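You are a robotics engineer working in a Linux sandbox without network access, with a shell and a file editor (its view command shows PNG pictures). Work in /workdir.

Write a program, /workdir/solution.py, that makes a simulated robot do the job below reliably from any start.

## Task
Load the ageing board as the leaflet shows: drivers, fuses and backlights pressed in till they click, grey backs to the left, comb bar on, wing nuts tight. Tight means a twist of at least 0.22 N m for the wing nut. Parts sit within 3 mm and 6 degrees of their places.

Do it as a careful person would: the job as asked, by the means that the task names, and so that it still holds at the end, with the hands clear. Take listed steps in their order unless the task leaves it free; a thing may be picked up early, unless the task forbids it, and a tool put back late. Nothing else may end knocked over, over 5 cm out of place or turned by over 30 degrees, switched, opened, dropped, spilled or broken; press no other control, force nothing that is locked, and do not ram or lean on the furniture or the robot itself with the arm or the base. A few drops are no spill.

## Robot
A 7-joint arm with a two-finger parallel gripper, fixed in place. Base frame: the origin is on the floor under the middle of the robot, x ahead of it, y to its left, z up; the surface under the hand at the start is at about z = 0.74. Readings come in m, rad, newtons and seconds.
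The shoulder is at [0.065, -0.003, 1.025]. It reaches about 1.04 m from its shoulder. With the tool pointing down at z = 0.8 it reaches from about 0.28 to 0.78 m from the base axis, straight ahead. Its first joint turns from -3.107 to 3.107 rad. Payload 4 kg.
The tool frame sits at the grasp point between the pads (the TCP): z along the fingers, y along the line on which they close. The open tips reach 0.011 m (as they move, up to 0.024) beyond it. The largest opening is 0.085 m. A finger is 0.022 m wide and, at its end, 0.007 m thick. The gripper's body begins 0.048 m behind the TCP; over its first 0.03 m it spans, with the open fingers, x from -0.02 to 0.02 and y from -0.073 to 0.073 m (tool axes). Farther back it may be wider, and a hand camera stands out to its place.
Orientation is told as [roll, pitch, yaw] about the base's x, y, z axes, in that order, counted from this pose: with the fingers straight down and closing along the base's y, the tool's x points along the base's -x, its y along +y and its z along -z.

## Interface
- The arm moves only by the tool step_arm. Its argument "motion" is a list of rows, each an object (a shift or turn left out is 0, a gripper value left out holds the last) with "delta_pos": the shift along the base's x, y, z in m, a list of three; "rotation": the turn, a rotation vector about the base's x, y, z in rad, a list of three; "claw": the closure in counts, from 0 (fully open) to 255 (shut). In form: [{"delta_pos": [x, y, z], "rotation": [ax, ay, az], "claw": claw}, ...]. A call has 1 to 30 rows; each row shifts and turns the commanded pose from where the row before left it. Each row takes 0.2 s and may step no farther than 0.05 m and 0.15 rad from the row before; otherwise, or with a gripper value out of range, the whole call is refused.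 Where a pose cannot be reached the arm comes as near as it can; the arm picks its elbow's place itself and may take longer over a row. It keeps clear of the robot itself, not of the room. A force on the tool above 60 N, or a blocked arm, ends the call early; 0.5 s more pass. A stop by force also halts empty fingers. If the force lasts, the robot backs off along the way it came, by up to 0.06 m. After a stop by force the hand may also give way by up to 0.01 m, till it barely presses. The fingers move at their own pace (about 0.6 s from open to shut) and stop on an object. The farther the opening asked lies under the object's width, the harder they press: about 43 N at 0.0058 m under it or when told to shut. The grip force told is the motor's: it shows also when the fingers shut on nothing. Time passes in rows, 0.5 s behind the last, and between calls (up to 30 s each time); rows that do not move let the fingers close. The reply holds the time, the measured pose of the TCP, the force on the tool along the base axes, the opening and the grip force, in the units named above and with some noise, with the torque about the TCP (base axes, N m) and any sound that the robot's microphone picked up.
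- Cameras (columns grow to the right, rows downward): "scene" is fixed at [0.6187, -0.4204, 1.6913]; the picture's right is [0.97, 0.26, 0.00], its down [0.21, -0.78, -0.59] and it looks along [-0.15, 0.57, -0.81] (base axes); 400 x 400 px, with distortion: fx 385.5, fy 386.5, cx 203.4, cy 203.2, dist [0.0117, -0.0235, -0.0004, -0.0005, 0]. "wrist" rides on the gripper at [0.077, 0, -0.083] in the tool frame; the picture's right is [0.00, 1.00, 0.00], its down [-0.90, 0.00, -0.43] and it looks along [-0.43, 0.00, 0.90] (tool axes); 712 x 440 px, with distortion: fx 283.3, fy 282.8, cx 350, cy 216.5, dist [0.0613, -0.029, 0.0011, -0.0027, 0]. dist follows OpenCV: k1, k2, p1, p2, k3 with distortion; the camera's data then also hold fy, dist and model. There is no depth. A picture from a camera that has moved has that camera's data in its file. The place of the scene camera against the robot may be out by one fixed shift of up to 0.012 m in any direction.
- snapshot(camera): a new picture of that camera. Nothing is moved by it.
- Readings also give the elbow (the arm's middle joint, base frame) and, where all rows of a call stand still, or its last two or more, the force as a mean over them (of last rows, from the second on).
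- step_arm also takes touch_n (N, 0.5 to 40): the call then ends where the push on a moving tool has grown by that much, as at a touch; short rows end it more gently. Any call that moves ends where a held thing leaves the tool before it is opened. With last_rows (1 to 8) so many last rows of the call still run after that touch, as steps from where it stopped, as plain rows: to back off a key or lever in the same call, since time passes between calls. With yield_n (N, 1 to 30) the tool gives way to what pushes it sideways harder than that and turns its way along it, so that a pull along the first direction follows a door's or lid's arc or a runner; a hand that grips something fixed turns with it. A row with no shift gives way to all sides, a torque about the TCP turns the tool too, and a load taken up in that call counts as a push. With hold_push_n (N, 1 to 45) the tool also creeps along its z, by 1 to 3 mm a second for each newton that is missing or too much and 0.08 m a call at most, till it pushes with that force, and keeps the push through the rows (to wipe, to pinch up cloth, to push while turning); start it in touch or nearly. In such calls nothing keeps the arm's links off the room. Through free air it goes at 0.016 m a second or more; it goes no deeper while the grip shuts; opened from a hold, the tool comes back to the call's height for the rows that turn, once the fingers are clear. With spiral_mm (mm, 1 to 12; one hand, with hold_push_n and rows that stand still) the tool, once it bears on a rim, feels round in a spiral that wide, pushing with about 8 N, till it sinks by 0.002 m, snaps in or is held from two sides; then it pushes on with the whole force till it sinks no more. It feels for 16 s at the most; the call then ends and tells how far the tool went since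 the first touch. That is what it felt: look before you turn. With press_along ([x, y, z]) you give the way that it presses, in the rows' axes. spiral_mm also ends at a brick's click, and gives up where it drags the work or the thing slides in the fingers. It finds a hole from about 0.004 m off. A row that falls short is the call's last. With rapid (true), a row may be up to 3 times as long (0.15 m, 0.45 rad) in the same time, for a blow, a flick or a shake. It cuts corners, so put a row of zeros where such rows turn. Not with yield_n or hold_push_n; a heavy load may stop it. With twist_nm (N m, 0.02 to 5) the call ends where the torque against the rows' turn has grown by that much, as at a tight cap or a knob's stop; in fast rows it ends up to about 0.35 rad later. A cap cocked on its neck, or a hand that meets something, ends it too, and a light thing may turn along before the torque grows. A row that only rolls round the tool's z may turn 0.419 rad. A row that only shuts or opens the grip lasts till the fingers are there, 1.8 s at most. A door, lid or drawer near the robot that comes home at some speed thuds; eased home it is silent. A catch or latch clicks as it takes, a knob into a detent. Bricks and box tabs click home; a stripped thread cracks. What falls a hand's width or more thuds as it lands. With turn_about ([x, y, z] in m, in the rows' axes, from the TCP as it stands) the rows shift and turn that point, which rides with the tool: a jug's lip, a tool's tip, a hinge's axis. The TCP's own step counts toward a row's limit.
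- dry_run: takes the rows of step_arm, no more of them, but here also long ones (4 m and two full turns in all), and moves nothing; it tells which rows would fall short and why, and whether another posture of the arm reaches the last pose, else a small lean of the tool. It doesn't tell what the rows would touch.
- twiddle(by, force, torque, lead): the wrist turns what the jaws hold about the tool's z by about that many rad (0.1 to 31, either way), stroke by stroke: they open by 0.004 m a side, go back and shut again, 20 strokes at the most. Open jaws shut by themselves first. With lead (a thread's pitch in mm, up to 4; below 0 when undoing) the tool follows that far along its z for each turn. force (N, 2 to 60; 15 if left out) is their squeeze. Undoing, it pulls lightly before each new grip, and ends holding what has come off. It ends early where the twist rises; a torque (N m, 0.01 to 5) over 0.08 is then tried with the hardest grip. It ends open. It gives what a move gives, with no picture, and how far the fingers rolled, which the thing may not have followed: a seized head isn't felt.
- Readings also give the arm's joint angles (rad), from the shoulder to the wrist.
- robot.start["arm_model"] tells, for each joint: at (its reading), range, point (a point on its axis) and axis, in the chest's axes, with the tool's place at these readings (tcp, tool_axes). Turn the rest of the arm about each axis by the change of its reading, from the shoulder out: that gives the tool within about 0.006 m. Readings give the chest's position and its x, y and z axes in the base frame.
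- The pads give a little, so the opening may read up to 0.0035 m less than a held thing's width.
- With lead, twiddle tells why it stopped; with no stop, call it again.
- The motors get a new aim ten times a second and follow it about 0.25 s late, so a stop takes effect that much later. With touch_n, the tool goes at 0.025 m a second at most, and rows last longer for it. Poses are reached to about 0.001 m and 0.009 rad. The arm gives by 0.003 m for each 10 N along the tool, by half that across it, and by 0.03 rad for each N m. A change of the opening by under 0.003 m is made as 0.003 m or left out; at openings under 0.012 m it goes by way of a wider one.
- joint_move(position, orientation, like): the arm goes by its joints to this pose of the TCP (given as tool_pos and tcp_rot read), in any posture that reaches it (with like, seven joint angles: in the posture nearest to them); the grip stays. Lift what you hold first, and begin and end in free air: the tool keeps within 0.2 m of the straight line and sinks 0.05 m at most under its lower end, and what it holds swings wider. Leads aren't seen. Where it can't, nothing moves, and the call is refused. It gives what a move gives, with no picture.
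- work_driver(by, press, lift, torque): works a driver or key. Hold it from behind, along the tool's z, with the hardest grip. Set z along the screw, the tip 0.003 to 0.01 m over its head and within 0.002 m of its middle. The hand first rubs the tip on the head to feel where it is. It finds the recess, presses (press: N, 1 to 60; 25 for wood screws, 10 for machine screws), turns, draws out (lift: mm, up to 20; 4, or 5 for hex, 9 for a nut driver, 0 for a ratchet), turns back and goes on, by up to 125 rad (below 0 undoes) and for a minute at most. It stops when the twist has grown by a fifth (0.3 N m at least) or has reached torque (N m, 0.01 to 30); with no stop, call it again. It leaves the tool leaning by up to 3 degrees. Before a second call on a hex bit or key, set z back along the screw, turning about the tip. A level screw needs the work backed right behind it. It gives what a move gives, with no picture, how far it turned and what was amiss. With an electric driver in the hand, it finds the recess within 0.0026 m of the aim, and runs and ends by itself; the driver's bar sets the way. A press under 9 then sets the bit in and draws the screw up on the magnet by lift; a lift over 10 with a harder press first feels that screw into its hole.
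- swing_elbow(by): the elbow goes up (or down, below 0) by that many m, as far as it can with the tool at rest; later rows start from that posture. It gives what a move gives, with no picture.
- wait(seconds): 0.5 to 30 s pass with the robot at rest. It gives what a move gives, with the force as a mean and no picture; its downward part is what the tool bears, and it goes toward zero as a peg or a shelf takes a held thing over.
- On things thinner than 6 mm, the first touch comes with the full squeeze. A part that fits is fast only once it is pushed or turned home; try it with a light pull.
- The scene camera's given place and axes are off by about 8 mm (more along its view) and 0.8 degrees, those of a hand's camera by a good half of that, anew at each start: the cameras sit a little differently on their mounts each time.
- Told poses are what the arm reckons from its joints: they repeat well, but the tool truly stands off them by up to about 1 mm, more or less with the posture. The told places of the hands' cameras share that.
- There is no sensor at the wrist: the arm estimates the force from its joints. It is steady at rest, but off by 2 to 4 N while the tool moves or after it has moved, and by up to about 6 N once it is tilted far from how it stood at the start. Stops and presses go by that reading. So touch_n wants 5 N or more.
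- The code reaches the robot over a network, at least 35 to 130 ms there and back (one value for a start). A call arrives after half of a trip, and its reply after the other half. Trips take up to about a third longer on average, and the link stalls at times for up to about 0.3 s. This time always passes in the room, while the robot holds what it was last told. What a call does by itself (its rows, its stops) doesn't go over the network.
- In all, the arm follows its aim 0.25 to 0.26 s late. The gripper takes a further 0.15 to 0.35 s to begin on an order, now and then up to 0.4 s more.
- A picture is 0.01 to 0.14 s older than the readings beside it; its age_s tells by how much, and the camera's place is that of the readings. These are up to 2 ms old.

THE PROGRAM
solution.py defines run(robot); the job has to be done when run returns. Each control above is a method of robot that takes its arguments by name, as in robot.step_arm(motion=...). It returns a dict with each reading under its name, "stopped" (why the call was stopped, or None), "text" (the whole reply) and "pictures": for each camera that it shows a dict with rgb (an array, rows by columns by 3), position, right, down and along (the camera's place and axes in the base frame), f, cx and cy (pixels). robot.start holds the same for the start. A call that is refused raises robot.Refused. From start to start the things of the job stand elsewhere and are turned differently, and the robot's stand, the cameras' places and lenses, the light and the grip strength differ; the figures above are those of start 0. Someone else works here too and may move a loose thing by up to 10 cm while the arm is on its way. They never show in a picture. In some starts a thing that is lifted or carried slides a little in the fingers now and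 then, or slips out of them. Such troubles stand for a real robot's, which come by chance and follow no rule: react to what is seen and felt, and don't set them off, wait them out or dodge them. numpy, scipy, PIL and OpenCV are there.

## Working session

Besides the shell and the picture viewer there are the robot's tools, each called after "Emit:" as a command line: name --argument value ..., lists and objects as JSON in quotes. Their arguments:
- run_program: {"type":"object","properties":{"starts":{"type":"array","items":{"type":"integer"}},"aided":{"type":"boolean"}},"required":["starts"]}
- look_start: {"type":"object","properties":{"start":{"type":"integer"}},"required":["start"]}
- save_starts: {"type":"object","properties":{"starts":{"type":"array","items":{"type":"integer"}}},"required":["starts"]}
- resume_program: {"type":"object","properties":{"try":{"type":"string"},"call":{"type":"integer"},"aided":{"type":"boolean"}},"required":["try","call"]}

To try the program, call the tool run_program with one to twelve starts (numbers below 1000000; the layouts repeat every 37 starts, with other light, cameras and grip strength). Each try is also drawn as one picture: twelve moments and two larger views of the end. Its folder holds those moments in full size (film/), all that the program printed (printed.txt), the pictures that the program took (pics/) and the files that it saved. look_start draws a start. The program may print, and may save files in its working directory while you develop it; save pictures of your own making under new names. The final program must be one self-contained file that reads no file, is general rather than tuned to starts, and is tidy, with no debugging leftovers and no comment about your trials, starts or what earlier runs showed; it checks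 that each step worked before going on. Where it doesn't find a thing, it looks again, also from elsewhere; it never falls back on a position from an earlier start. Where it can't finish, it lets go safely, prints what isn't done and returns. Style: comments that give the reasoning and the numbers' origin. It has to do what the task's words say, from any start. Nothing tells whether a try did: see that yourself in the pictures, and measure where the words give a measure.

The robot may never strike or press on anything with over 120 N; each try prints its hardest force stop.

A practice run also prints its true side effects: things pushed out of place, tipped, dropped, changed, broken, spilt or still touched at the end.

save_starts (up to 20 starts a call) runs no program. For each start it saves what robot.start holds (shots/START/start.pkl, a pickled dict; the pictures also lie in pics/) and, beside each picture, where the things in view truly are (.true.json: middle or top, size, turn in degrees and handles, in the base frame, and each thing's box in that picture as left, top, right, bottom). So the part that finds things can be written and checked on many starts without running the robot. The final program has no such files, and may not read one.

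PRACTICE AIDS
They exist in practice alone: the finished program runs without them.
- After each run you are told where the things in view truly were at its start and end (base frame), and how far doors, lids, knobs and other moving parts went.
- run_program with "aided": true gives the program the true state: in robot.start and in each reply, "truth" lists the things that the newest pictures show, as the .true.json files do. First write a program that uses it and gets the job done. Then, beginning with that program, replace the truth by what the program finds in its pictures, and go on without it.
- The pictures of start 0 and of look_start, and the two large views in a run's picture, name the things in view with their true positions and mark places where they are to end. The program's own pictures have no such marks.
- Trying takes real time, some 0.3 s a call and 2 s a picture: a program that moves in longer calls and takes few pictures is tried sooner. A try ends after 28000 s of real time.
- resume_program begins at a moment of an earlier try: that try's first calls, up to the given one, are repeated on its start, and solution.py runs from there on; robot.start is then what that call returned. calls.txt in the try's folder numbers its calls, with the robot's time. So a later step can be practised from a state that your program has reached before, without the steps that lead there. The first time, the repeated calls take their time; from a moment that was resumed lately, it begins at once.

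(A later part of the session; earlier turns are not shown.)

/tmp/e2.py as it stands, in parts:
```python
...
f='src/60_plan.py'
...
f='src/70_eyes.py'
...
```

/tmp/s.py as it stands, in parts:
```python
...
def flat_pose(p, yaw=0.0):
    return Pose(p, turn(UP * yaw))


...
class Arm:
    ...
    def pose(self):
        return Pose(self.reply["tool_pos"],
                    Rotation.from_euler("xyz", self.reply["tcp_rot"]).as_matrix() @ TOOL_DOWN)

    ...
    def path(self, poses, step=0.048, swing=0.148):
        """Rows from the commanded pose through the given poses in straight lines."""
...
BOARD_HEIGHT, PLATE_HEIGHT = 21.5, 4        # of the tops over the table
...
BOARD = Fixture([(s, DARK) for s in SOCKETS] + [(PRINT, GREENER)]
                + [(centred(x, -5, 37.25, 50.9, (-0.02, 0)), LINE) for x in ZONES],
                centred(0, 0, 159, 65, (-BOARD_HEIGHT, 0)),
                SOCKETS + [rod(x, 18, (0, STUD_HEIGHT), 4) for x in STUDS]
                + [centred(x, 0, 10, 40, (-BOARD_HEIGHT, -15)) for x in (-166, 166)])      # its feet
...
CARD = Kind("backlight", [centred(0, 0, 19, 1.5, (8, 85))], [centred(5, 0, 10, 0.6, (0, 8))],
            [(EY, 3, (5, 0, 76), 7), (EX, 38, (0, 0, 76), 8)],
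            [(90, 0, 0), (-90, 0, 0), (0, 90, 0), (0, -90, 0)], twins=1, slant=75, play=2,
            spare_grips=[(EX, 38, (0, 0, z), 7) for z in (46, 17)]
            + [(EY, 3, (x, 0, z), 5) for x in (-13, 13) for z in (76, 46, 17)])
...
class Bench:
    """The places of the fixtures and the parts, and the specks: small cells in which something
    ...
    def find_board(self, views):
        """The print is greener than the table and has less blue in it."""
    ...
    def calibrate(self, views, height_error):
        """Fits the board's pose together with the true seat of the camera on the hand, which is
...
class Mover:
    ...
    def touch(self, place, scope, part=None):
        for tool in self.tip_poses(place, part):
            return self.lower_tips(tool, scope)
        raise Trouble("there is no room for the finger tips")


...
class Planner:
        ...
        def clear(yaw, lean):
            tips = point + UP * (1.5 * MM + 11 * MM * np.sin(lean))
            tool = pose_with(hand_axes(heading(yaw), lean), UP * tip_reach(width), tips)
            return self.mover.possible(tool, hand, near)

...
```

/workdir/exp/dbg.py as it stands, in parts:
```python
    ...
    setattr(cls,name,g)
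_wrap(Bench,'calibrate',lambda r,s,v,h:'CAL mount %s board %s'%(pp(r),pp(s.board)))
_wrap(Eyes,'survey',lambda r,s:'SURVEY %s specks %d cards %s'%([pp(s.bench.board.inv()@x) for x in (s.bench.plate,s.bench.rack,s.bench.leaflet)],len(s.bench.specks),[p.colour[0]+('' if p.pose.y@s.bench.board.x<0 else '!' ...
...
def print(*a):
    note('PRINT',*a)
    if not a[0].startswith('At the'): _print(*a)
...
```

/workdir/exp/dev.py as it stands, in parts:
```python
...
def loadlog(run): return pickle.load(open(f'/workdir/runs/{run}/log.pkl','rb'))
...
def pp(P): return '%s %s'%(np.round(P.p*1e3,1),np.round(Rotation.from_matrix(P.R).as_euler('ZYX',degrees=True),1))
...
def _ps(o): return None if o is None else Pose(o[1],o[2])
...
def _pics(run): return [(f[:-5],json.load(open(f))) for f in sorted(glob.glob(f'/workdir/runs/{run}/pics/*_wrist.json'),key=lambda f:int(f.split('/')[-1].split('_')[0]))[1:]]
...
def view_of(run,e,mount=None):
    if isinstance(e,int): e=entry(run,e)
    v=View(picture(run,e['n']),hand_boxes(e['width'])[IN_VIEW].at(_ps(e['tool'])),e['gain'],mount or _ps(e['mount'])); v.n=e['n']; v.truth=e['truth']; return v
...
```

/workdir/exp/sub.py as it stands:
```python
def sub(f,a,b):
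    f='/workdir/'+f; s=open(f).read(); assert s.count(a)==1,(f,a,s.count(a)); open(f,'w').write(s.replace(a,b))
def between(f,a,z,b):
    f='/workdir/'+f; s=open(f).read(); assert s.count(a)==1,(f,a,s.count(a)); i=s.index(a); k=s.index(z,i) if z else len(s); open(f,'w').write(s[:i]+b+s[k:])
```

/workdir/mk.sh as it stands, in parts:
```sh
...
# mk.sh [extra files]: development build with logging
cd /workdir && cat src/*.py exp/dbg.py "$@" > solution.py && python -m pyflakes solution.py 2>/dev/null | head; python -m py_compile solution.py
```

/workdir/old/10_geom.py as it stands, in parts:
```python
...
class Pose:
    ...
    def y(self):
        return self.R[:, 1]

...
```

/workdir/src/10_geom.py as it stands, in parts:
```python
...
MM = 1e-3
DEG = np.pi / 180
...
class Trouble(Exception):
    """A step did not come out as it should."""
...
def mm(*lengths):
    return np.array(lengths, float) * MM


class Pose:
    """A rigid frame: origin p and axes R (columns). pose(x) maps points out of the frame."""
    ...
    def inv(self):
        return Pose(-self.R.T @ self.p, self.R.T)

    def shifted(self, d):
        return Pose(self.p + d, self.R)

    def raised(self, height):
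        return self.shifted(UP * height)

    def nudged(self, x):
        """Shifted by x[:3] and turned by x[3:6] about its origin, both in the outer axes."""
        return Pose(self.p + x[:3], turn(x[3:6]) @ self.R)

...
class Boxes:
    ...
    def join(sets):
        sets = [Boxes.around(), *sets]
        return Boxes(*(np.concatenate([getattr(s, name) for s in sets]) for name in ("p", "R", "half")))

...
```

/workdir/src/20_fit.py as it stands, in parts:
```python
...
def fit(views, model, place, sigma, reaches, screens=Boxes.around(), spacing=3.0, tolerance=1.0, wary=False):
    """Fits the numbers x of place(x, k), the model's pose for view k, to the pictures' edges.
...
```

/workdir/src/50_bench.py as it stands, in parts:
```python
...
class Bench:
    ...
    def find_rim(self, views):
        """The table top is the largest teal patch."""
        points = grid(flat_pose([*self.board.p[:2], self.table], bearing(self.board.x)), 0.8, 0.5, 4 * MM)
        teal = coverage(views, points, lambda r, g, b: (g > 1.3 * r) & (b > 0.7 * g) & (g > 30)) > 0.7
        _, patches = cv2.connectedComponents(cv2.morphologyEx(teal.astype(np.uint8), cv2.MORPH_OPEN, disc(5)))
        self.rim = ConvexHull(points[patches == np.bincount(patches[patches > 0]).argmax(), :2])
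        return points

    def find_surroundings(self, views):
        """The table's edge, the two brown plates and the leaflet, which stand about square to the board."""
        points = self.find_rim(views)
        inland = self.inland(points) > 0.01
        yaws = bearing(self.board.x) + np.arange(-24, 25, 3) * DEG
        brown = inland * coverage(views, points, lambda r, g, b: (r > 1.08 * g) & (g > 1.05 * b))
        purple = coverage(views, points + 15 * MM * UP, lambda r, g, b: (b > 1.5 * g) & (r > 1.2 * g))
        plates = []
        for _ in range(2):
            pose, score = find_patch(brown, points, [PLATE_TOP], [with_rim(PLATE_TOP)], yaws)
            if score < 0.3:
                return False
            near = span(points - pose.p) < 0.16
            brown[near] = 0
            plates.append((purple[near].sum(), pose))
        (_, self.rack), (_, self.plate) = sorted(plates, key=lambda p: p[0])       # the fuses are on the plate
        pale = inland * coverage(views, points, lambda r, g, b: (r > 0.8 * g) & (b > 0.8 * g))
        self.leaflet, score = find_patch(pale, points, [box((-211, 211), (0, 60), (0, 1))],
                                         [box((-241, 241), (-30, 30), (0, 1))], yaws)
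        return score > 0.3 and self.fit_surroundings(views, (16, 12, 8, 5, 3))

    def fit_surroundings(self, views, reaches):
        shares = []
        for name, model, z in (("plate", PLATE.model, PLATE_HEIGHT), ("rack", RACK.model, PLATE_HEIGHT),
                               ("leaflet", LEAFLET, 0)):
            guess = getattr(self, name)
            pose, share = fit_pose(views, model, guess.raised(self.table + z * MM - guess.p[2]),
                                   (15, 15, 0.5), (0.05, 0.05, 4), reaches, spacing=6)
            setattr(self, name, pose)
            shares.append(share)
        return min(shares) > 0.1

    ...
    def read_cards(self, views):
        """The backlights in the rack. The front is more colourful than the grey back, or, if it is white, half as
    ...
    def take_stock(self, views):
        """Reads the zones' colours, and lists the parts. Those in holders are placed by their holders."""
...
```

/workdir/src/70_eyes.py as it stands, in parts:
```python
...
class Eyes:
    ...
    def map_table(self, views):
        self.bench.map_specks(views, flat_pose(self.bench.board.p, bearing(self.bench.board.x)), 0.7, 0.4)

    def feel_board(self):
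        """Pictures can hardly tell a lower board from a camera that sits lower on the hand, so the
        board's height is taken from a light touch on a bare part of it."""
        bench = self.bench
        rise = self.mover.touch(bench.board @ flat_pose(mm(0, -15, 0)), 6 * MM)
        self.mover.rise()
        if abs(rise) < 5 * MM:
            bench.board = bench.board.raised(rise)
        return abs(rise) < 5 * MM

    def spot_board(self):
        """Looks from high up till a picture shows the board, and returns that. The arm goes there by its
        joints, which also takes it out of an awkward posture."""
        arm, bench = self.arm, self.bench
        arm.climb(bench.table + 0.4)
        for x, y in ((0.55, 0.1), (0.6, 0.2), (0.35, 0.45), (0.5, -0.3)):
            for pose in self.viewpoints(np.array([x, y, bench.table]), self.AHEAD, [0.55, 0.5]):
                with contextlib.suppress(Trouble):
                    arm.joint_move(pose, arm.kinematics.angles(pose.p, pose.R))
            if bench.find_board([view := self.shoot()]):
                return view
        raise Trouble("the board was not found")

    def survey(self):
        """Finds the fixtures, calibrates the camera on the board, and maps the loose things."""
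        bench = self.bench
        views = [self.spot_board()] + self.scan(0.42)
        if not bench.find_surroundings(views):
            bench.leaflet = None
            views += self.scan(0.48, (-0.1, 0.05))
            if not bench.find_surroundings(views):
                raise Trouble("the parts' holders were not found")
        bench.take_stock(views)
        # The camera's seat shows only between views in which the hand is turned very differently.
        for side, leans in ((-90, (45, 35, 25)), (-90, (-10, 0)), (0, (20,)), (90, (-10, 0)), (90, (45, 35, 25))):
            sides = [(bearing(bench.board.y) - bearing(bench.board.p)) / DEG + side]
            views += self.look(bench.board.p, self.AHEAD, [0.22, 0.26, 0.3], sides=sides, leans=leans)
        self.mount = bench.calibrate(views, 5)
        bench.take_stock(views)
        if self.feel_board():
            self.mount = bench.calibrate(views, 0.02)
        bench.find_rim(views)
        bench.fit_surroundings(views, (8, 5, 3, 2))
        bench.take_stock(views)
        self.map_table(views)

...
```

View /workdir/v/a.png

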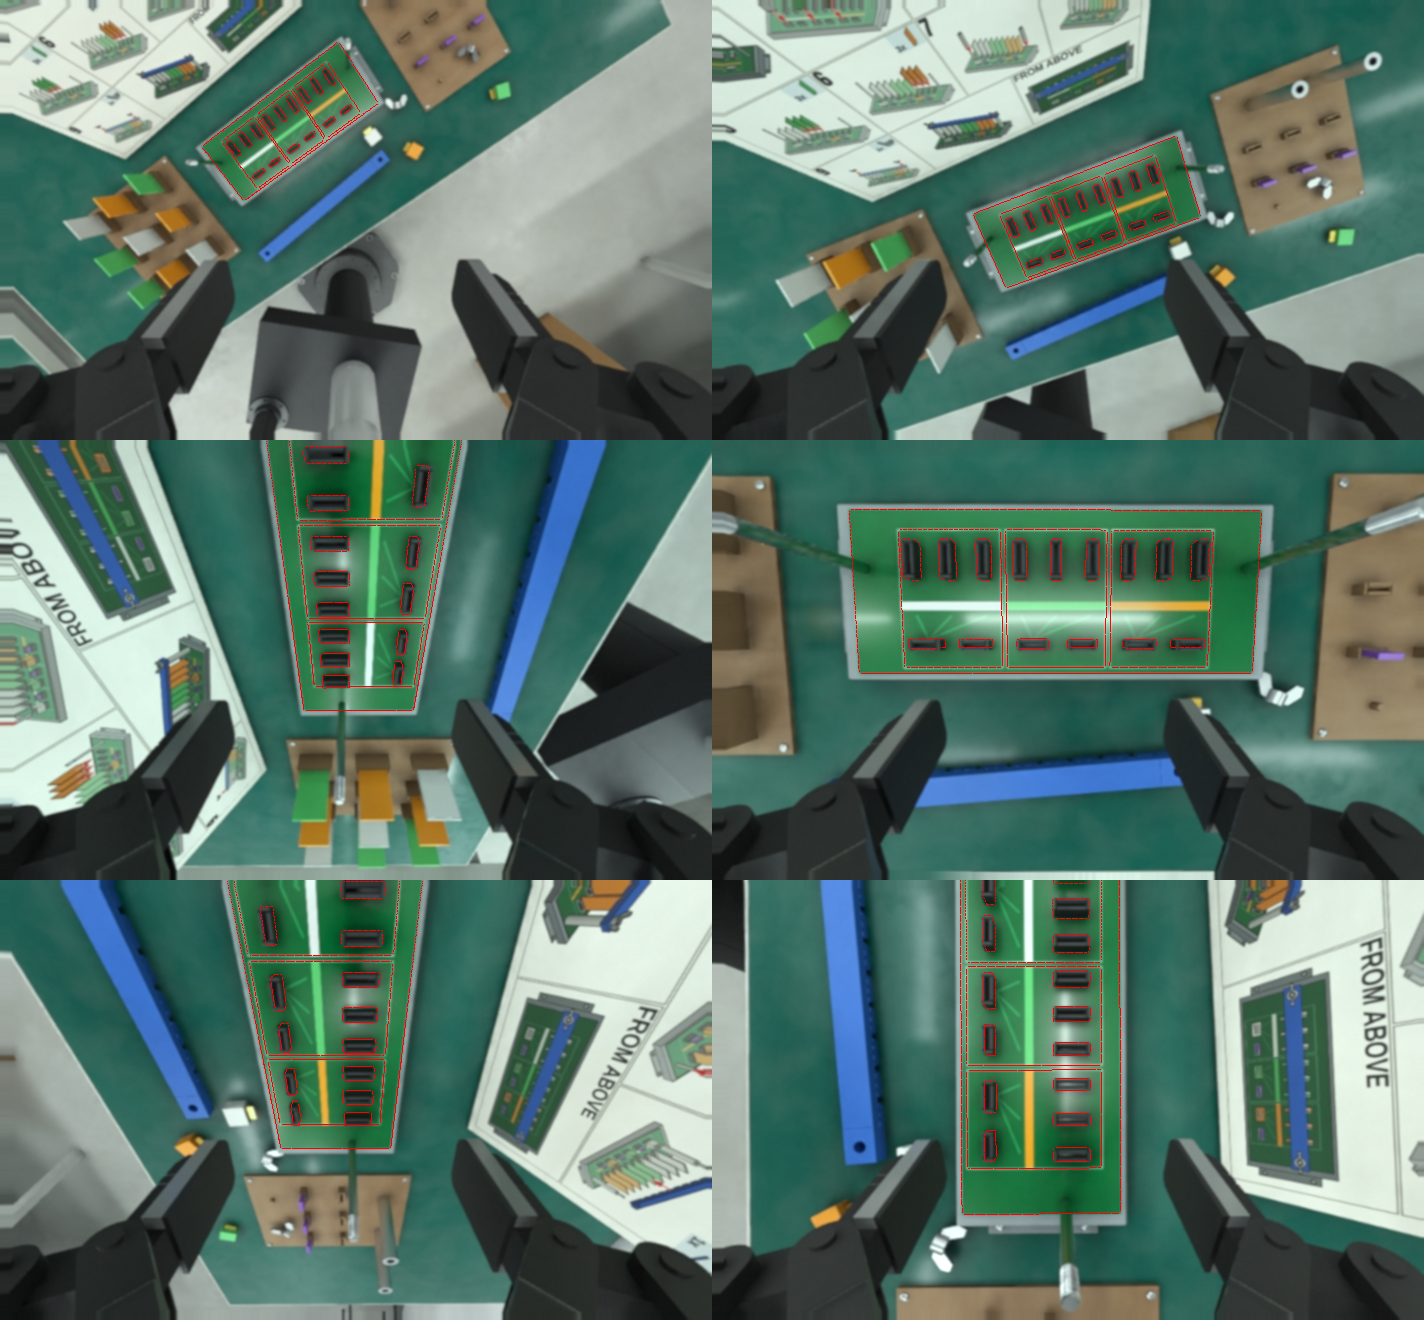

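```bash
cd /workdir && grep -n "class View" -A32 src/10_geom.py src/20_fit.py | cut -d- -f3- | head -60; cat > exp/t91.py <<'E'
exec(open('/workdir/exp/dev.py').read())
rng=np.random.default_rng(int(sys.argv[1]))
def cal(b,views,rounds):
    out=[]; mount=Pose()
    def place(x,k): return views[k].pose @ (views[k].told @ mount.nudged(x[:6])).inv() @ b.board.nudged(x[6:])
    sigma=[*mm(6,6,6),0.01,0.01,0.01,*mm(10,10,5),0.002,0.002,0.03]
    for _ in range(rounds):
        x,share=fit(views,BOARD.model,place,sigma,(12,10,8,6,4,3,2,2),spacing=6)
        b.board,mount=b.board.nudged(x[6:]),mount.nudged(x[:6]); out.append((share,b.board))
    return out
for run in sys.argv[2:]:
    lines=open(f'/workdir/runs/{run}/log.txt').readlines()
    first=[i for i,l in enumerate(lines) if l.startswith('CAL')][0]
    ns=[int(l.split()[0][1:]) for l in lines[:first] if l.strip().endswith('picture')]
    views=[view_of(run,n,Pose()) for n in ns]
    b=Bench(); b.find_board(views[:1]); b.calibrate(views,5); b.calibrate(views,5); true=b.board; poses=[v.pose for v in views]
    for t in range(6):
        err=Pose().nudged(np.r_[rng.normal(size=3)*7e-3,rng.normal(size=3)*0.6*DEG])
        for v,p in zip(views,poses): v.told=v.pose=p@err
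        b=Bench(); ok=b.find_board(views[:1])
        print(run,pp(err),ok,' | '.join('%.2f %.1f'%(s,np.linalg.norm(p.p-true.p)*1e3) for s,p in cal(b,views,4)),flush=True)
E
(python exp/t91.py 1 065_start303 065_start296 065_start297 065_start298 > /tmp/a1 & python exp/t91.py 2 065_start299 065_start300 065_start301 065_start302 > /tmp/a2; wait); cat /tmp/a1 /tmp/a2
```

```text
src/20_fit.py:5:class View:
    """One picture, freed of lens distortion, with its camera and the hand's boxes at that time."""

    def __init__(self, picture, hand, gain, mount):
        self.f = np.array([picture["f"], picture.get("fy", picture["f"])], float)
        self.c = np.array([picture["cx"], picture["cy"]], float)
        rgb = np.asarray(picture["rgb"], np.float32)[:, :, :3] * np.float32(gain)
        self.shape = rgb.shape[:2]
        K = np.array([[self.f[0], 0, self.c[0]], [0, self.f[1], self.c[1]], [0, 0, 1]])
        maps = cv2.initUndistortRectifyMap(K, np.array(picture.get("dist", np.zeros(5)), float), None, K,
                                           self.shape[::-1], cv2.CV_32FC1)
        self.rgb = cv2.GaussianBlur(cv2.remap(rgb, *maps, cv2.INTER_CUBIC, borderMode=cv2.BORDER_REPLICATE),
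                                    (0, 0), 0.6)
        self.filled = cv2.remap(np.ones(self.shape, np.uint8), *maps, cv2.INTER_NEAREST)
        axes = np.column_stack([picture["right"], picture["down"], picture["along"]])
        self.told = Pose(picture["position"], Rotation.from_matrix(axes).as_matrix())
        self.pose, self.hand = self.told @ mount, hand

    def lens(self, points):
        """Pixels of points in the camera's frame."""
        return points[..., :2] / np.maximum(points[..., 2:], 1e-3) * self.f + self.c

    def pixels(self, points):
        return self.lens(self.pose.inv()(points))

    def sample(self, px, image, how=cv2.INTER_LINEAR):
        """The image's values at a table of pixels; 0 outside the picture."""
        px = np.clip(px, -9, 9999).astype(np.float32)
        return cv2.remap(image, px[..., 0], px[..., 1], how)

    def sees(self, px):
        return self.sample(px[None], self.filled, cv2.INTER_NEAREST)[0] > 0

065_start303 [2.4 5.8 2.3] [ 0.3  0.5 -0.8] True 0.82 0.0 | 0.82 0.0 | 0.82 0.0 | 0.82 0.0
065_start303 [-3.8  4.1  2.6] [0.3 0.  0.2] True 0.83 0.0 | 0.82 0.0 | 0.82 0.0 | 0.82 0.0
065_start303 [-5.2 -1.1 -3.4] [-0.2  0.   0.4] True 0.83 0.0 | 0.83 0.0 | 0.83 0.0 | 0.83 0.0
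065_start303 [-5.5 -1.8  0.1] [ 0.6  0.8 -0.2] True 0.83 0.0 | 0.83 0.0 | 0.83 0.0 | 0.83 0.0
065_start303 [-19.  -13.2  -1.2] [ 0.1  0.1 -0.3] True 0.39 17.6 | 0.41 15.9 | 0.42 14.6 | 0.43 13.1
065_start303 [14.8 -7.8 -2.6] [0.4 0.4 1.2] True 0.32 18.0 | 0.38 14.1 | 0.43 11.5 | 0.47 8.1
065_start296 [ -3.6 -11.5   1.2] [-0.4 -0.7  0.1] True 0.48 11.7 | 0.48 11.1 | 0.49 10.8 | 0.49 10.5
065_start296 [-0.5 -6.6 -0.7] [-0.3  0.   0.1] True 0.86 0.0 | 0.86 0.0 | 0.86 0.0 | 0.86 0.0
065_start296 [4.2 6.2 2.2] [-0.3  0.4 -0.5] True 0.85 0.0 | 0.85 0.0 | 0.85 0.0 | 0.85 0.0
065_start296 [ 6.2 -7.5  6.4] [-0.2 -0.7 -0. ] True 0.85 0.0 | 0.85 0.0 | 0.85 0.0 | 0.85 0.0
065_start296 [ 0.4  1.9 -6.9] [-0.3  0.1 -0.7] True 0.86 0.0 | 0.86 0.0 | 0.86 0.0 | 0.86 0.0
065_start296 [  1.6   5.3 -11.5] [-0.2  0.7  0.2] True 0.86 0.0 | 0.86 0.0 | 0.86 0.0 | 0.86 0.0
065_start297 [-5.7  5.3  1.8] [-0.9 -0.2  0.5] True 0.84 0.0 | 0.84 0.0 | 0.84 0.0 | 0.84 0.0
065_start297 [-0.8 -3.1  5.4] [-0.7 -1.   0.1] True 0.84 0.0 | 0.84 0.0 | 0.84 0.0 | 0.84 0.0
065_start297 [ 6.2  4.8 -4.5] [0.3 0.3 0. ] True 0.84 0.0 | 0.84 0.0 | 0.84 0.0 | 0.84 0.0
065_start297 [ 6.1  1.8 -0.7] [-1.4  0.6 -0.2] True 0.83 0.0 | 0.83 0.0 | 0.83 0.0 | 0.83 0.0
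065_start297 [ -1.    0.2 -10. ] [ 0.5 -0.4  0.2] True 0.84 0.0 | 0.84 0.0 | 0.84 0.0 | 0.84 0.0
065_start297 [-0.9  4.7  8.5] [-0.9 -0.5  0.2] True 0.84 0.0 | 0.84 0.0 | 0.84 0.0 | 0.84 0.0
065_start298 [12.3 -0.8 -4.8] [ 0.5 -0.1  0.1] True 0.45 8.5 | 0.81 0.0 | 0.81 0.0 | 0.81 0.0
065_start298 [ 0.2  0.1 -5. ] [ 0.4 -0.6  0.3] True 0.83 0.0 | 0.83 0.0 | 0.83 0.0 | 0.83 0.0
065_start298 [ 10.7 -10.7 -17.3] [-0.6  1.5  0.4] True 0.26 26.6 | 0.26 26.5 | 0.26 26.5 | 0.26 26.5
065_start298 [-8.8  4.1 -5.9] [ 0.3 -0.2 -0.3] True 0.60 3.8 | 0.83 0.0 | 0.82 0.0 | 0.82 0.0
065_start298 [-2.8  1.9 -1.2] [-0.6 -0.2 -0.5] True 0.83 0.0 | 0.83 0.0 | 0.83 0.0 | 0.83 0.0
065_start298 [ 0.  -7.9 -7.7] [-0.  -0.   0.9] True 0.37 17.2 | 0.47 10.9 | 0.82 0.0 | 0.82 0.0
065_start299 [ 1.3 -3.7 -2.9] [ 0.7  1.1 -1.5] True 0.84 0.0 | 0.84 0.0 | 0.84 0.0 | 0.84 0.0
065_start299 [-2.3  5.4  2. ] [-0.2  0.6 -0.3] True 0.84 0.0 | 0.84 0.0 | 0.84 0.0 | 0.84 0.0
065_start299 [-2.3 -5.5  3.2] [-0.4  0.3 -0.1] True 0.84 0.0 | 0.84 0.0 | 0.84 0.0 | 0.84 0.0
065_start299 [ 0.9 -6.2  5.9] [0.2 0.2 0.1] True 0.84 0.0 | 0.84 0.0 | 0.84 0.0 | 0.84 0.0
065_start299 [-7.1  5.5 14.4] [-0.9 -1.  -1. ] True 0.34 20.6 | 0.40 11.7 | 0.64 2.6 | 0.85 0.0
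065_start299 [5.9 0.9 7.5] [0.2 0.1 0.4] True 0.84 0.0 | 0.84 0.0 | 0.84 0.0 | 0.83 0.0
065_start300 [-1.2  6.1 -7.9] [ 1.1  0.1 -0.3] True 0.86 0.0 | 0.86 0.0 | 0.86 0.0 | 0.86 0.0
065_start300 [-5.4 -7.6 -3.9] [ 0.8 -0.1  0.6] True 0.46 15.6 | 0.85 0.0 | 0.85 0.0 | 0.85 0.0
065_start300 [-13.1   7.9   7.2] [ 0.7  0.1 -0.9] True 0.46 10.4 | 0.68 1.3 | 0.86 0.0 | 0.86 0.0
065_start300 [ 0.6  7.  16.6] [-0.5 -0.2  0.2] True 0.85 0.0 | 0.85 0.0 | 0.85 0.0 | 0.85 0.0
065_start300 [ 4.5 -1.4 -1.3] [-0.6  0.4 -0.1] True 0.85 0.0 | 0.85 0.0 | 0.85 0.0 | 0.85 0.0
065_start300 [-10.7 -17.    8.4] [-0.   0.9  0. ] True 0.45 24.4 | 0.57 12.0 | 0.82 0.0 | 0.82 0.0
065_start301 [-5.2  3.3 -0.5] [ 1.1 -0.5 -0.8] True 0.84 0.0 | 0.85 0.0 | 0.84 0.0 | 0.84 0.0
065_start301 [ 2.5  2.9 -1.9] [-0.1  0.5 -0.4] True 0.84 0.0 | 0.84 0.0 | 0.84 0.0 | 0.84 0.0
065_start301 [-5.3 -0.9 -6.3] [-0.5  0.7  0.1] True 0.85 0.0 | 0.85 0.0 | 0.85 0.0 | 0.85 0.0
065_start301 [10.  -4.7  1.1] [ 0.  -0.1 -0.5] True 0.83 0.0 | 0.83 0.0 | 0.83 0.0 | 0.83 0.0
065_start301 [-3.  -4.9 -4.7] [-0.2 -0.9 -0.5] True 0.67 2.3 | 0.84 0.0 | 0.84 0.0 | 0.84 0.0
065_start301 [2.8 6.4 4.5] [-0.3  0.2  1.5] True 0.84 0.0 | 0.84 0.0 | 0.84 0.0 | 0.84 0.0
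065_start302 [13.1 -7.3  6.8] [-1.2  0.2 -0.6] True 0.43 12.6 | 0.43 12.6 | 0.42 12.6 | 0.42 12.6
065_start302 [ 6.3 -1.1 -6.8] [0.  0.5 1. ] True 0.43 10.9 | 0.43 11.9 | 0.44 12.5 | 0.43 12.6
065_start302 [-5.2 -0.3 -1.1] [-0.4  0.5  0.4] True 0.86 0.0 | 0.86 0.0 | 0.86 0.0 | 0.86 0.0
065_start302 [-3.8 -3.7 -9.4] [ 0.4 -0.1 -0.4] True 0.86 0.0 | 0.86 0.0 | 0.86 0.0 | 0.86 0.0
065_start302 [ 9.2 -5.7  3.9] [-0.   1.2 -0.3] True 0.44 12.6 | 0.43 12.6 | 0.43 12.6 | 0.43 12.6
065_start302 [ 3.5 -6.6 -5.7] [ 0.2 -0.2  0.1] True 0.85 0.0 | 0.85 0.0 | 0.85 0.0 | 0.85 0.0
```

```bash
cd /workdir && python - <<'E'
exec(open('exp/sub.py').read())
between('src/50_bench.py','    def calibrate(self, views, height_error):','    def read_cards(self, views):','''    def calibrate(self, views, height_error, scatter=0):
        """Fits the board's pose together with the true seat of the camera on the hand, which is
        some 5 mm and half a degree from the told one. Returns that correction.

        The true seat brings over 0.8 of the board's outline onto edges. From 12 mm off the fit can end on
        the wrong ones, with 0.7 at most; then it starts anew from places `scatter` mm away on all sides.
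        """
        def place(x, k):
            # Moving the camera comes to the same as moving the board the other way.
            return views[k].pose @ (views[k].told @ mount.nudged(x[:6])).inv() @ board.nudged(x[6:])

        sigma, fits = [*mm(6, 6, 6), 0.01, 0.01, 0.01, *mm(10, 10, height_error), 0.002, 0.002, 0.03], []
        for shift in mm(*sorted(set(itertools.product((0, -scatter, scatter), repeat=3)), key=np.linalg.norm)):
            mount, board = views[0].told.inv() @ views[0].pose.shifted(shift), self.board.shifted(shift)
            for _ in range(2):
                x, share = fit(views, BOARD.model, place, sigma, (12, 10, 8, 6, 4, 3, 2, 2), spacing=6)
                mount, board = mount.nudged(x[:6]), board.nudged(x[6:])
            fits.append((share, mount, board))
            if share > 0.78:
                break
        share, mount, self.board = max(fits, key=lambda f: f[0])
        if share < 0.5:
            raise Trouble("the board does not look the same from all sides")
        self.table = self.board.p[2] - BOARD_HEIGHT * MM
        for view in views:
            view.pose = view.told @ mount
        return mount

''')
E
cat exp/sub.py; grep -n "def mm" -A4 src/10_geom.py; sed -n '/def calibrate/,/def read_cards/p' src/50_bench.py | tail -5
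cat > exp/t92.py <<'E'
exec(open('/workdir/exp/dev.py').read())
rng=np.random.default_rng(int(sys.argv[1]))
def survey(views,again,z=None):
    b=Bench(); assert b.find_board(views[:1])
    ok=b.find_surroundings(views[:10]); b.take_stock(views[:10]); t=time.time()
    b.calibrate(views,5,10); t=time.time()-t
    if z: b.board=b.board.raised(z-b.board.p[2])
    m=b.calibrate(views,0.02)
    keep=b.plate,b.rack,b.leaflet; out=[]
    for again in (0,1):
        b.plate,b.rack,b.leaflet=keep
        ok2=b.find_surroundings(views) if again else b.find_rim(views) is not None
        b.fit_surroundings(views,(8,5,3,2)); b.take_stock(views)
        out.append((ok and ok2,[b.board,b.plate,b.rack,b.leaflet],''.join(p.colour[0]+('' if p.pose.y@b.board.x<0 else '!') for p in b.parts if p.kind is CARD)))
    return t,out
for run in sys.argv[2:]:
    lines=open(f'/workdir/runs/{run}/log.txt').readlines()
    first=[i for i,l in enumerate(lines) if l.startswith('CAL')][0]
    ns=[int(l.split()[0][1:]) for l in lines[:first] if l.strip().endswith('picture')]
    views=[view_of(run,n,Pose()) for n in ns]
    _,(true,_)=survey(views,0); poses=[v.pose for v in views]
    for t in range(5):
        err=Pose().nudged(np.r_[rng.normal(size=3)*8e-3,rng.normal(size=3)*0.6*DEG])
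        for v,p in zip(views,poses): v.told=v.pose=p@err
        t,out=survey(views,0,true[1][0].p[2])
        print(run,(err.p*1e3).round(),'%.0fs'%t,' | '.join('%s %s %s'%(ok,np.round([np.linalg.norm(a.p-c.p)*1e3 for a,c in zip(P,true[1])],1),cards==true[2]) for ok,P,cards in out),flush=True)
E
(python exp/t92.py 1 065_start303 065_start296 065_start297 065_start298 > /tmp/a1 2>&1 & python exp/t92.py 2 065_start299 065_start300 065_start301 065_start302 > /tmp/a2 2>&1; wait); cat /tmp/a1 /tmp/a2
```

```text
def sub(f,a,b):
    f='/workdir/'+f; s=open(f).read(); assert s.count(a)==1,(f,a,s.count(a)); open(f,'w').write(s.replace(a,b))
def between(f,a,z,b):
    f='/workdir/'+f; s=open(f).read(); assert s.count(a)==1,(f,a,s.count(a)); i=s.index(a); k=s.index(z,i) if z else len(s); open(f,'w').write(s[:i]+b+s[k:])
81:def mm(*lengths):
82-    return np.array(lengths, float) * MM
83-
84-
85-class Pose:
        for view in views:
            view.pose = view.told @ mount
        return mount

    def read_cards(self, views):
065_start303 [3. 7. 3.] 2s True [0.  0.  0.  8.6] True | True [0.  0.  0.  8.5] True
065_start303 [-4.  5.  3.] 2s True [0.  0.  0.  8.6] True | True [0.  0.  0.  8.5] True
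065_start303 [-6. -1. -4.] 2s True [0.  0.  0.  8.6] True | True [0.  0.  0.  8.5] True
065_start303 [-6. -2.  0.] 2s True [0.  0.  0.  8.6] True | True [0.  0.  0.  8.5] True
065_start303 [-22. -15.  -1.] 29s True [ 0.  25.4 21.6 44.4] True | True [0.  0.  0.  8.5] True
065_start296 [17. -9. -3.] 13s True [ 0.  20.7 25.3 16.8] False | True [0. 0. 0. 0.] True
065_start296 [ -4. -13.   1.] 4s True [0.  9.9 0.  8.9] True | True [0. 0. 0. 0.] True
065_start296 [-1. -8. -1.] 2s True [0. 0. 0. 0.] True | True [0. 0. 0. 0.] True
065_start296 [5. 7. 3.] 2s True [ 0. 10.  0.  0.] True | True [0. 0. 0. 0.] True
065_start296 [ 7. -9.  7.] 2s True [0. 0. 0. 0.] True | True [0. 0. 0. 0.] True
065_start297 [ 0.  2. -8.] 2s True [0.  0.  0.  0.3] True | True [0.  0.  0.  0.3] True
065_start297 [  2.   6. -13.] 2s True [0.  0.  0.  0.3] True | True [0.  0.  0.  0.3] True
065_start297 [-6.  6.  2.] 1s True [ 0.   0.   0.  13.2] True | True [0.  0.  0.  0.3] True
065_start297 [-1. -4.  6.] 1s True [0.  0.  0.  0.2] True | True [0.  0.  0.  0.3] True
065_start297 [ 7.  5. -5.] 1s True [0.  0.  0.  0.3] True | True [0.  0.  0.  0.3] True
065_start298 [ 7.  2. -1.] 1s True [0. 0. 0. 0.] True | True [0. 0. 0. 0.] True
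065_start298 [ -1.   0. -11.] 1s True [0.  0.  0.  0.1] True | True [0. 0. 0. 0.] True
065_start298 [-1.  5. 10.] 1s True [0. 0. 0. 0.] True | True [0. 0. 0. 0.] True
065_start298 [14. -1. -6.] 4s True [ 0.   0.   0.  11.8] True | True [0. 0. 0. 0.] True
065_start298 [ 0.  0. -6.] 1s True [0. 0. 0. 0.] True | True [0. 0. 0. 0.] True
065_start299 [ 2. -4. -3.] 1s True [0. 0. 0. 0.] True | True [0. 0. 0. 0.] True
065_start299 [-3.  6.  2.] 2s True [0. 0. 0. 0.] True | True [0. 0. 0. 0.] True
065_start299 [-3. -6.  4.] 2s True [0. 0. 0. 0.] True | True [0. 0. 0. 0.] True
065_start299 [ 1. -7.  7.] 2s True [0. 0. 0. 0.] True | True [0. 0. 0. 0.] True
065_start299 [-8.  6. 16.] 21s True [ 0.  36.9 17.4 13. ] True | True [0. 0. 0. 0.] True
065_start300 [7. 1. 9.] 2s True [0.  0.  0.  0.2] True | True [0.  0.  0.  0.2] True
065_start300 [-1.  7. -9.] 1s True [0. 0. 0. 0.] True | True [0.  0.  0.  0.2] True
065_start300 [-6. -9. -5.] 2s True [0.  9.4 0.  8.2] True | True [0.  0.  0.  0.2] True
065_start300 [-15.   9.   8.] 3s True [ 0.   0.  17.6 10. ] True | True [0.  0.  0.  0.2] True
065_start300 [ 1.  8. 19.] 2s True [0.  0.  0.  0.1] True | True [0.  0.  0.  0.2] True
065_start301 [ 5. -2. -1.] 1s True [0. 0. 0. 0.] True | True [0. 0. 0. 0.] True
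065_start301 [-12. -19.  10.] 15s True [ 0.  10.1 23.5  7.7] False | True [0. 0. 0. 0.] True
065_start301 [-6.  4. -1.] 1s True [ 0.   0.   0.  45.7] True | True [0. 0. 0. 0.] True
065_start301 [ 3.  3. -2.] 2s True [0. 0. 0. 0.] True | True [0. 0. 0. 0.] True
065_start301 [-6. -1. -7.] 1s True [0. 0. 0. 0.] True | True [0. 0. 0. 0.] True
065_start302 [11. -5.  1.] 1s True [0. 0. 0. 0.] True | True [0. 0. 0. 0.] True
065_start302 [-3. -6. -5.] 1s True [0.  0.  0.  0.1] True | True [0. 0. 0. 0.] True
065_start302 [3. 7. 5.] 1s True [0. 0. 0. 0.] True | True [0. 0. 0. 0.] True
065_start302 [15. -8.  8.] 9s True [ 0.  0. 14.  0.] False | True [0. 0. 0. 0.] True
065_start302 [ 7. -1. -8.] 4s True [0.  0.  0.  8.4] True | True [0. 0. 0. 0.] True
```

```bash
cd /workdir && python - <<'E'
exec(open('exp/sub.py').read())
sub('src/50_bench.py','''self.fit_surroundings(views, (16, 12, 8, 5, 3))

    def fit_surroundings(self, views, reaches):
''','''self.fit_surroundings(views)

    def fit_surroundings(self, views):
''')
sub('src/50_bench.py','''(15, 15, 0.5), (0.05, 0.05, 4), reaches, spacing=6)''','''(15, 15, 0.5), (0.05, 0.05, 4), (16, 12, 8, 8, 5, 3, 2), spacing=6)''')
between('src/70_eyes.py','    def feel_board(self):','    def spot_board(self):','''    def feel_board(self):
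        """Pictures can hardly tell a lower board from a camera that sits lower on the hand, so the
        board's height is taken from a light touch on a bare part of it."""
        bench = self.bench
        rise = self.mover.touch(bench.board @ flat_pose(mm(0, -15, 0)), 12 * MM)
        self.mover.rise()
        if abs(rise) > 11 * MM:
            raise Trouble("the board is not felt where it is seen")
        bench.board = bench.board.raised(rise)

''')
between('src/70_eyes.py','        self.mount = bench.calibrate(views, 5)','        bench.take_stock(views)\n        self.map_table(views)','''        bench.calibrate(views, 5, 10)
        self.feel_board()
        self.mount = bench.calibrate(views, 0.02)
        if not bench.find_surroundings(views):      # till now their places were only good to 20 mm
            raise Trouble("the parts' holders do not look the same from all sides")
''')
sub('exp/dbg.py',"lambda r,s,v,h:'CAL","lambda r,s,v,*h:'CAL")
E
sed -n '/def survey/,/Loose parts/p' src/70_eyes.py
cat > exp/t93.py <<'E'
exec(open('/workdir/exp/dev.py').read())
import os
_f=fit; SH=[]
def fit(*a,**k):
    r=_f(*a,**k); SH.append(r[1]); return r
_p=find_patch; SC=[]
def find_patch(*a):
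    r=_p(*a); SC.append(r[1]); return r
for run in sys.argv[1:]:
    run=run.split('/')[1]
    if not os.path.exists(f'/workdir/runs/{run}/pics/000_wrist.json') or not os.path.exists(f'/workdir/runs/{run}/log.pkl'): continue
    lines=open(f'/workdir/runs/{run}/log.txt').readlines()
    first=[i for i,l in enumerate(lines) if l.startswith('CAL')]
    if not first: continue
    ns=[int(l.split()[0][1:]) for l in lines[:first[0]] if l.strip().endswith('picture')]
    views=[view_of(run,n,Pose()) for n in ns]
    fix=[_ps(x) for x in loadlog(run)[len(ns)]['fix']]
    b=Bench(); assert b.find_board(views[:1]); SH.clear()
    b.calibrate(views,5,10); z=b.board.p[2]; b.board=b.board.raised(fix[0].p[2]-b.board.p[2]); b.calibrate(views,0.02); SC.clear()
    ok=b.find_surroundings(views)
    print(run,ok,'dz %.1f'%((z-fix[0].p[2])*1e3),np.round([np.linalg.norm(a.p-c.p)*1e3 for a,c in zip((b.board,b.plate,b.rack,b.leaflet),fix)],1),np.round(SH,2),np.round(SC,2),flush=True)
    loadlog.cache_clear(); _pics.cache_clear()
E
(python exp/t93.py runs/06[0-5]* > /tmp/a1 2>&1 & python exp/t93.py runs/05[0-9]* runs/04* > /tmp/a2 2>&1; wait); cat /tmp/a1 /tmp/a2
```

```text
    def survey(self):
        """Finds the fixtures, calibrates the camera on the board, and maps the loose things."""
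        bench = self.bench
        views = [self.spot_board()] + self.scan(0.42)
        if not bench.find_surroundings(views):
            bench.leaflet = None
            views += self.scan(0.48, (-0.1, 0.05))
            if not bench.find_surroundings(views):
                raise Trouble("the parts' holders were not found")
        bench.take_stock(views)
        # The camera's seat shows only between views in which the hand is turned very differently.
        for side, leans in ((-90, (45, 35, 25)), (-90, (-10, 0)), (0, (20,)), (90, (-10, 0)), (90, (45, 35, 25))):
            sides = [(bearing(bench.board.y) - bearing(bench.board.p)) / DEG + side]
            views += self.look(bench.board.p, self.AHEAD, [0.22, 0.26, 0.3], sides=sides, leans=leans)
        bench.calibrate(views, 5, 10)
        self.feel_board()
        self.mount = bench.calibrate(views, 0.02)
        if not bench.find_surroundings(views):      # till now their places were only good to 20 mm
            raise Trouble("the parts' holders do not look the same from all sides")
        bench.take_stock(views)
        self.map_table(views)

    # Loose parts.
060_start109 True dz 0.3 [0. 0. 0. 0.] [0.85 0.85 0.85 0.85 0.92 0.84 0.75] [0.84 0.58 0.72]
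060_start61 True dz 0.4 [0. 0. 0. 0.] [0.85 0.85 0.86 0.86 0.95 0.85 0.81] [0.86 0.57 0.71]
060_start62 True dz 0.3 [0. 0. 0. 0.] [0.84 0.84 0.84 0.84 0.92 0.83 0.85] [0.84 0.6  0.73]
060_start63 True dz 0.0 [0. 0. 0. 0.] [0.86 0.86 0.86 0.86 0.97 0.84 0.81] [0.86 0.57 0.71]
060_start65 True dz -0.1 [0. 0. 0. 0.] [0.83 0.83 0.83 0.83 0.91 0.85 0.78] [0.84 0.57 0.74]
060_start66 True dz 0.2 [0.  0.  0.  0.1] [0.85 0.85 0.85 0.85 0.94 0.83 0.88] [0.83 0.56 0.69]
060_start67 True dz 0.0 [0. 0. 0. 0.] [0.87 0.87 0.87 0.87 0.94 0.83 0.85] [0.85 0.56 0.69]
060_start68 True dz 1.0 [0. 0. 0. 0.] [0.84 0.84 0.84 0.84 0.94 0.81 0.75] [0.88 0.58 0.68]
060_start69 True dz 0.3 [0. 0. 0. 0.] [0.84 0.84 0.85 0.85 0.9  0.82 0.85] [0.84 0.59 0.71]
060_start70 True dz 0.4 [0. 0. 0. 0.] [0.85 0.85 0.85 0.85 0.93 0.84 0.84] [0.86 0.57 0.68]
061_start138 True dz 0.8 [0.  0.  0.1 0.1] [0.86 0.86 0.86 0.86 0.95 0.81 0.77] [0.87 0.58 0.7 ]
061_start65 True dz 0.2 [0. 0. 0. 0.] [0.83 0.83 0.83 0.83 0.91 0.85 0.78] [0.85 0.58 0.74]
061_start69 True dz 0.4 [0. 0. 0. 0.] [0.84 0.84 0.84 0.84 0.91 0.82 0.83] [0.84 0.59 0.71]
065_start296 True dz 0.5 [0.  0.  0.  0.1] [0.86 0.86 0.86 0.86 0.94 0.83 0.85] [0.85 0.59 0.69]
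065_start297 True dz 0.8 [0.  0.  0.  0.2] [0.84 0.84 0.84 0.84 0.97 0.83 0.86] [0.86 0.55 0.68]
065_start298 True dz -0.0 [0. 0. 0. 0.] [0.83 0.83 0.83 0.83 0.94 0.78 0.89] [0.86 0.6  0.7 ]
065_start299 True dz 1.3 [0. 0. 0. 0.] [0.84 0.84 0.81 0.81 0.95 0.85 0.86] [0.86 0.6  0.67]
065_start300 True dz 0.4 [0. 0. 0. 0.] [0.86 0.86 0.86 0.86 0.94 0.83 0.8 ] [0.85 0.56 0.68]
065_start301 True dz -0.2 [0. 0. 0. 0.] [0.84 0.85 0.84 0.84 0.96 0.84 0.73] [0.86 0.58 0.69]
065_start302 True dz 0.5 [0. 0. 0. 0.] [0.86 0.86 0.86 0.86 0.9  0.83 0.83] [0.85 0.61 0.69]
065_start303 True dz -8.6 [2.7 2.8 2.6 2.2] [0.61 0.82 0.68 0.68 0.82 0.76 0.8 ] [0.83 0.58 0.7 ]
065_start304 True dz 0.2 [0.  0.  0.  0.1] [0.84 0.84 0.83 0.83 0.92 0.81 0.82] [0.83 0.56 0.73]
065_start305 True dz 0.2 [0.  0.  0.  0.1] [0.86 0.86 0.86 0.86 0.97 0.86 0.78] [0.86 0.59 0.73]
065_start306 True dz 0.3 [0.  0.  0.  0.5] [0.85 0.85 0.85 0.85 0.95 0.84 0.87] [0.85 0.57 0.7 ]
065_start307 True dz 0.2 [0. 0. 0. 0.] [0.83 0.83 0.84 0.84 0.91 0.83 0.81] [0.83 0.55 0.72]
054_start222 True dz -0.0 [0. 0. 0. 0.] [0.85 0.85 0.85 0.85 0.93 0.85 0.89] [0.85 0.61 0.68]
054_start223 True dz 0.1 [0.  0.  0.  0.1] [0.86 0.86 0.86 0.86 0.97 0.85 0.85] [0.85 0.58 0.68]
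054_start224 True dz 0.5 [0.  0.  0.  0.1] [0.86 0.86 0.86 0.86 0.97 0.84 0.87] [0.85 0.58 0.7 ]
054_start225 True dz 0.4 [0. 0. 0. 0.] [0.82 0.82 0.82 0.83 0.95 0.83 0.88] [0.85 0.59 0.68]
054_start228 True dz -0.7 [0. 0. 0. 0.] [0.84 0.84 0.83 0.83 0.89 0.84 0.86] [0.84 0.61 0.7 ]
054_start229 True dz -0.2 [0.  0.  0.  0.3] [0.86 0.86 0.86 0.86 0.97 0.85 0.85] [0.85 0.59 0.68]
054_start230 True dz -0.1 [0. 0. 0. 0.] [0.85 0.85 0.85 0.85 0.9  0.82 0.86] [0.83 0.56 0.73]
054_start231 True dz 0.3 [0. 0. 0. 0.] [0.83 0.83 0.83 0.83 0.92 0.81 0.9 ] [0.86 0.61 0.73]
054_start232 True dz 0.6 [0. 0. 0. 0.] [0.86 0.86 0.86 0.86 0.96 0.84 0.89] [0.84 0.58 0.7 ]
054_start234 True dz 0.0 [0.  0.  0.  0.1] [0.85 0.85 0.85 0.85 0.95 0.82 0.88] [0.86 0.57 0.68]
054_start235 True dz 0.3 [0. 0. 0. 0.] [0.86 0.86 0.86 0.86 0.96 0.83 0.78] [0.83 0.58 0.71]
054_start237 True dz 0.5 [0. 0. 0. 0.] [0.83 0.83 0.83 0.83 0.91 0.83 0.77] [0.81 0.56 0.73]
056_start27 True dz -0.5 [0. 0. 0. 0.] [0.86 0.86 0.86 0.86 0.98 0.83 0.85] [0.85 0.58 0.69]
056_start34 True dz 0.2 [0. 0. 0. 0.] [0.84 0.84 0.85 0.84 0.97 0.81 0.87] [0.85 0.59 0.74]
056_start35 True dz 0.8 [0.  0.  0.  0.2] [0.85 0.85 0.85 0.85 0.93 0.86 0.8 ] [0.85 0.6  0.73]
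057_start27 True dz -0.3 [0. 0. 0. 0.] [0.87 0.87 0.86 0.86 0.98 0.83 0.85] [0.85 0.58 0.69]
057_start64 True dz 0.1 [0.  0.  0.  0.1] [0.85 0.85 0.85 0.85 0.97 0.85 0.87] [0.83 0.55 0.72]
057_start71 True dz -0.7 [0. 0. 0. 0.] [0.85 0.85 0.85 0.85 0.97 0.82 0.83] [0.82 0.58 0.74]
057_start72 True dz 0.3 [0. 0. 0. 0.] [0.84 0.84 0.85 0.85 0.93 0.85 0.73] [0.84 0.58 0.72]
058_start27 True dz -0.3 [0. 0. 0. 0.] [0.87 0.87 0.86 0.86 0.98 0.83 0.85] [0.85 0.58 0.69]
058_start64 True dz 0.1 [0. 0. 0. 0.] [0.85 0.85 0.85 0.85 0.97 0.85 0.87] [0.83 0.55 0.72]
059_start101 True dz 0.0 [0.  0.  0.  0.1] [0.85 0.85 0.85 0.85 0.97 0.84 0.8 ] [0.85 0.57 0.71]
059_start71 True dz -0.7 [0. 0. 0. 0.] [0.84 0.84 0.84 0.84 0.96 0.84 0.82] [0.83 0.58 0.74]
040_start163 True dz 0.1 [0. 0. 0. 0.] [0.86 0.86 0.86 0.86 0.93 0.83 0.74] [0.83 0.58 0.73]
040_start196 True dz -0.4 [0. 0. 0. 0.] [0.84 0.84 0.83 0.83 0.91 0.8  0.77] [0.83 0.58 0.7 ]
040_start197 True dz 0.2 [0.  0.  0.  0.1] [0.86 0.86 0.87 0.87 0.95 0.85 0.88] [0.86 0.6  0.65]
040_start198 True dz 0.3 [0. 0. 0. 0.] [0.86 0.86 0.86 0.86 0.98 0.82 0.86] [0.82 0.58 0.7 ]
040_start200 True dz -0.1 [0.  0.  0.  0.2] [0.84 0.84 0.84 0.84 0.9  0.83 0.79] [0.82 0.58 0.74]
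040_start201 True dz 0.8 [0.  0.  0.1 0.3] [0.87 0.87 0.87 0.87 0.96 0.83 0.69] [0.85 0.55 0.73]
040_start202 True dz 0.2 [0.  0.  0.  0.1] [0.87 0.87 0.87 0.87 0.97 0.84 0.83] [0.84 0.58 0.7 ]
040_start203 True dz -0.1 [0. 0. 0. 0.] [0.86 0.86 0.86 0.86 0.96 0.84 0.78] [0.85 0.6  0.68]
040_start204 True dz 0.5 [0. 0. 0. 0.] [0.83 0.82 0.83 0.83 0.93 0.82 0.72] [0.86 0.58 0.7 ]
040_start205 True dz -0.0 [0. 0. 0. 0.] [0.86 0.86 0.86 0.86 0.94 0.82 0.8 ] [0.84 0.55 0.69]
040_start206 True dz 0.4 [0.  0.  0.  8.7] [0.86 0.86 0.87 0.87 0.98 0.86 0.86] [0.86 0.58 0.71]
044_start200 True dz 0.0 [0.  0.  0.  0.2] [0.84 0.84 0.84 0.84 0.92 0.84 0.8 ] [0.81 0.57 0.74]
044_start207 True dz 0.0 [0. 0. 0. 0.] [0.85 0.85 0.85 0.85 0.96 0.83 0.89] [0.84 0.6  0.68]
044_start208 True dz 0.3 [0.  0.  0.  0.2] [0.86 0.86 0.86 0.86 0.97 0.84 0.88] [0.86 0.57 0.67]
044_start226 True dz -0.6 [0. 0. 0. 0.] [0.86 0.86 0.85 0.85 0.95 0.86 0.81] [0.87 0.57 0.69]
044_start227 True dz 0.4 [0. 0. 0. 0.] [0.84 0.84 0.84 0.84 0.94 0.82 0.86] [0.85 0.58 0.72]
044_start233 True dz 0.3 [0. 0. 0. 0.] [0.86 0.86 0.87 0.87 0.93 0.84 0.79] [0.82 0.57 0.73]
044_start236 True dz -0.1 [0.  0.  0.  0.4] [0.85 0.85 0.86 0.86 0.91 0.83 0.86] [0.82 0.57 0.7 ]
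044_start238 True dz 0.2 [0. 0. 0. 0.] [0.86 0.86 0.87 0.87 0.96 0.82 0.72] [0.86 0.57 0.72]
044_start243 True dz -0.0 [0.  0.  0.  0.1] [0.85 0.85 0.85 0.85 0.98 0.83 0.87] [0.85 0.58 0.72]
044_start244 True dz 0.6 [0. 0. 0. 0.] [0.86 0.86 0.86 0.86 0.97 0.87 0.89] [0.85 0.61 0.68]
044_start245 True dz 0.0 [0. 0. 0. 0.] [0.86 0.86 0.86 0.86 0.98 0.83 0.87] [0.87 0.59 0.67]
044_start272 True dz 0.4 [0.  0.  0.  0.1] [0.84 0.84 0.84 0.84 0.96 0.83 0.87] [0.82 0.58 0.69]
```

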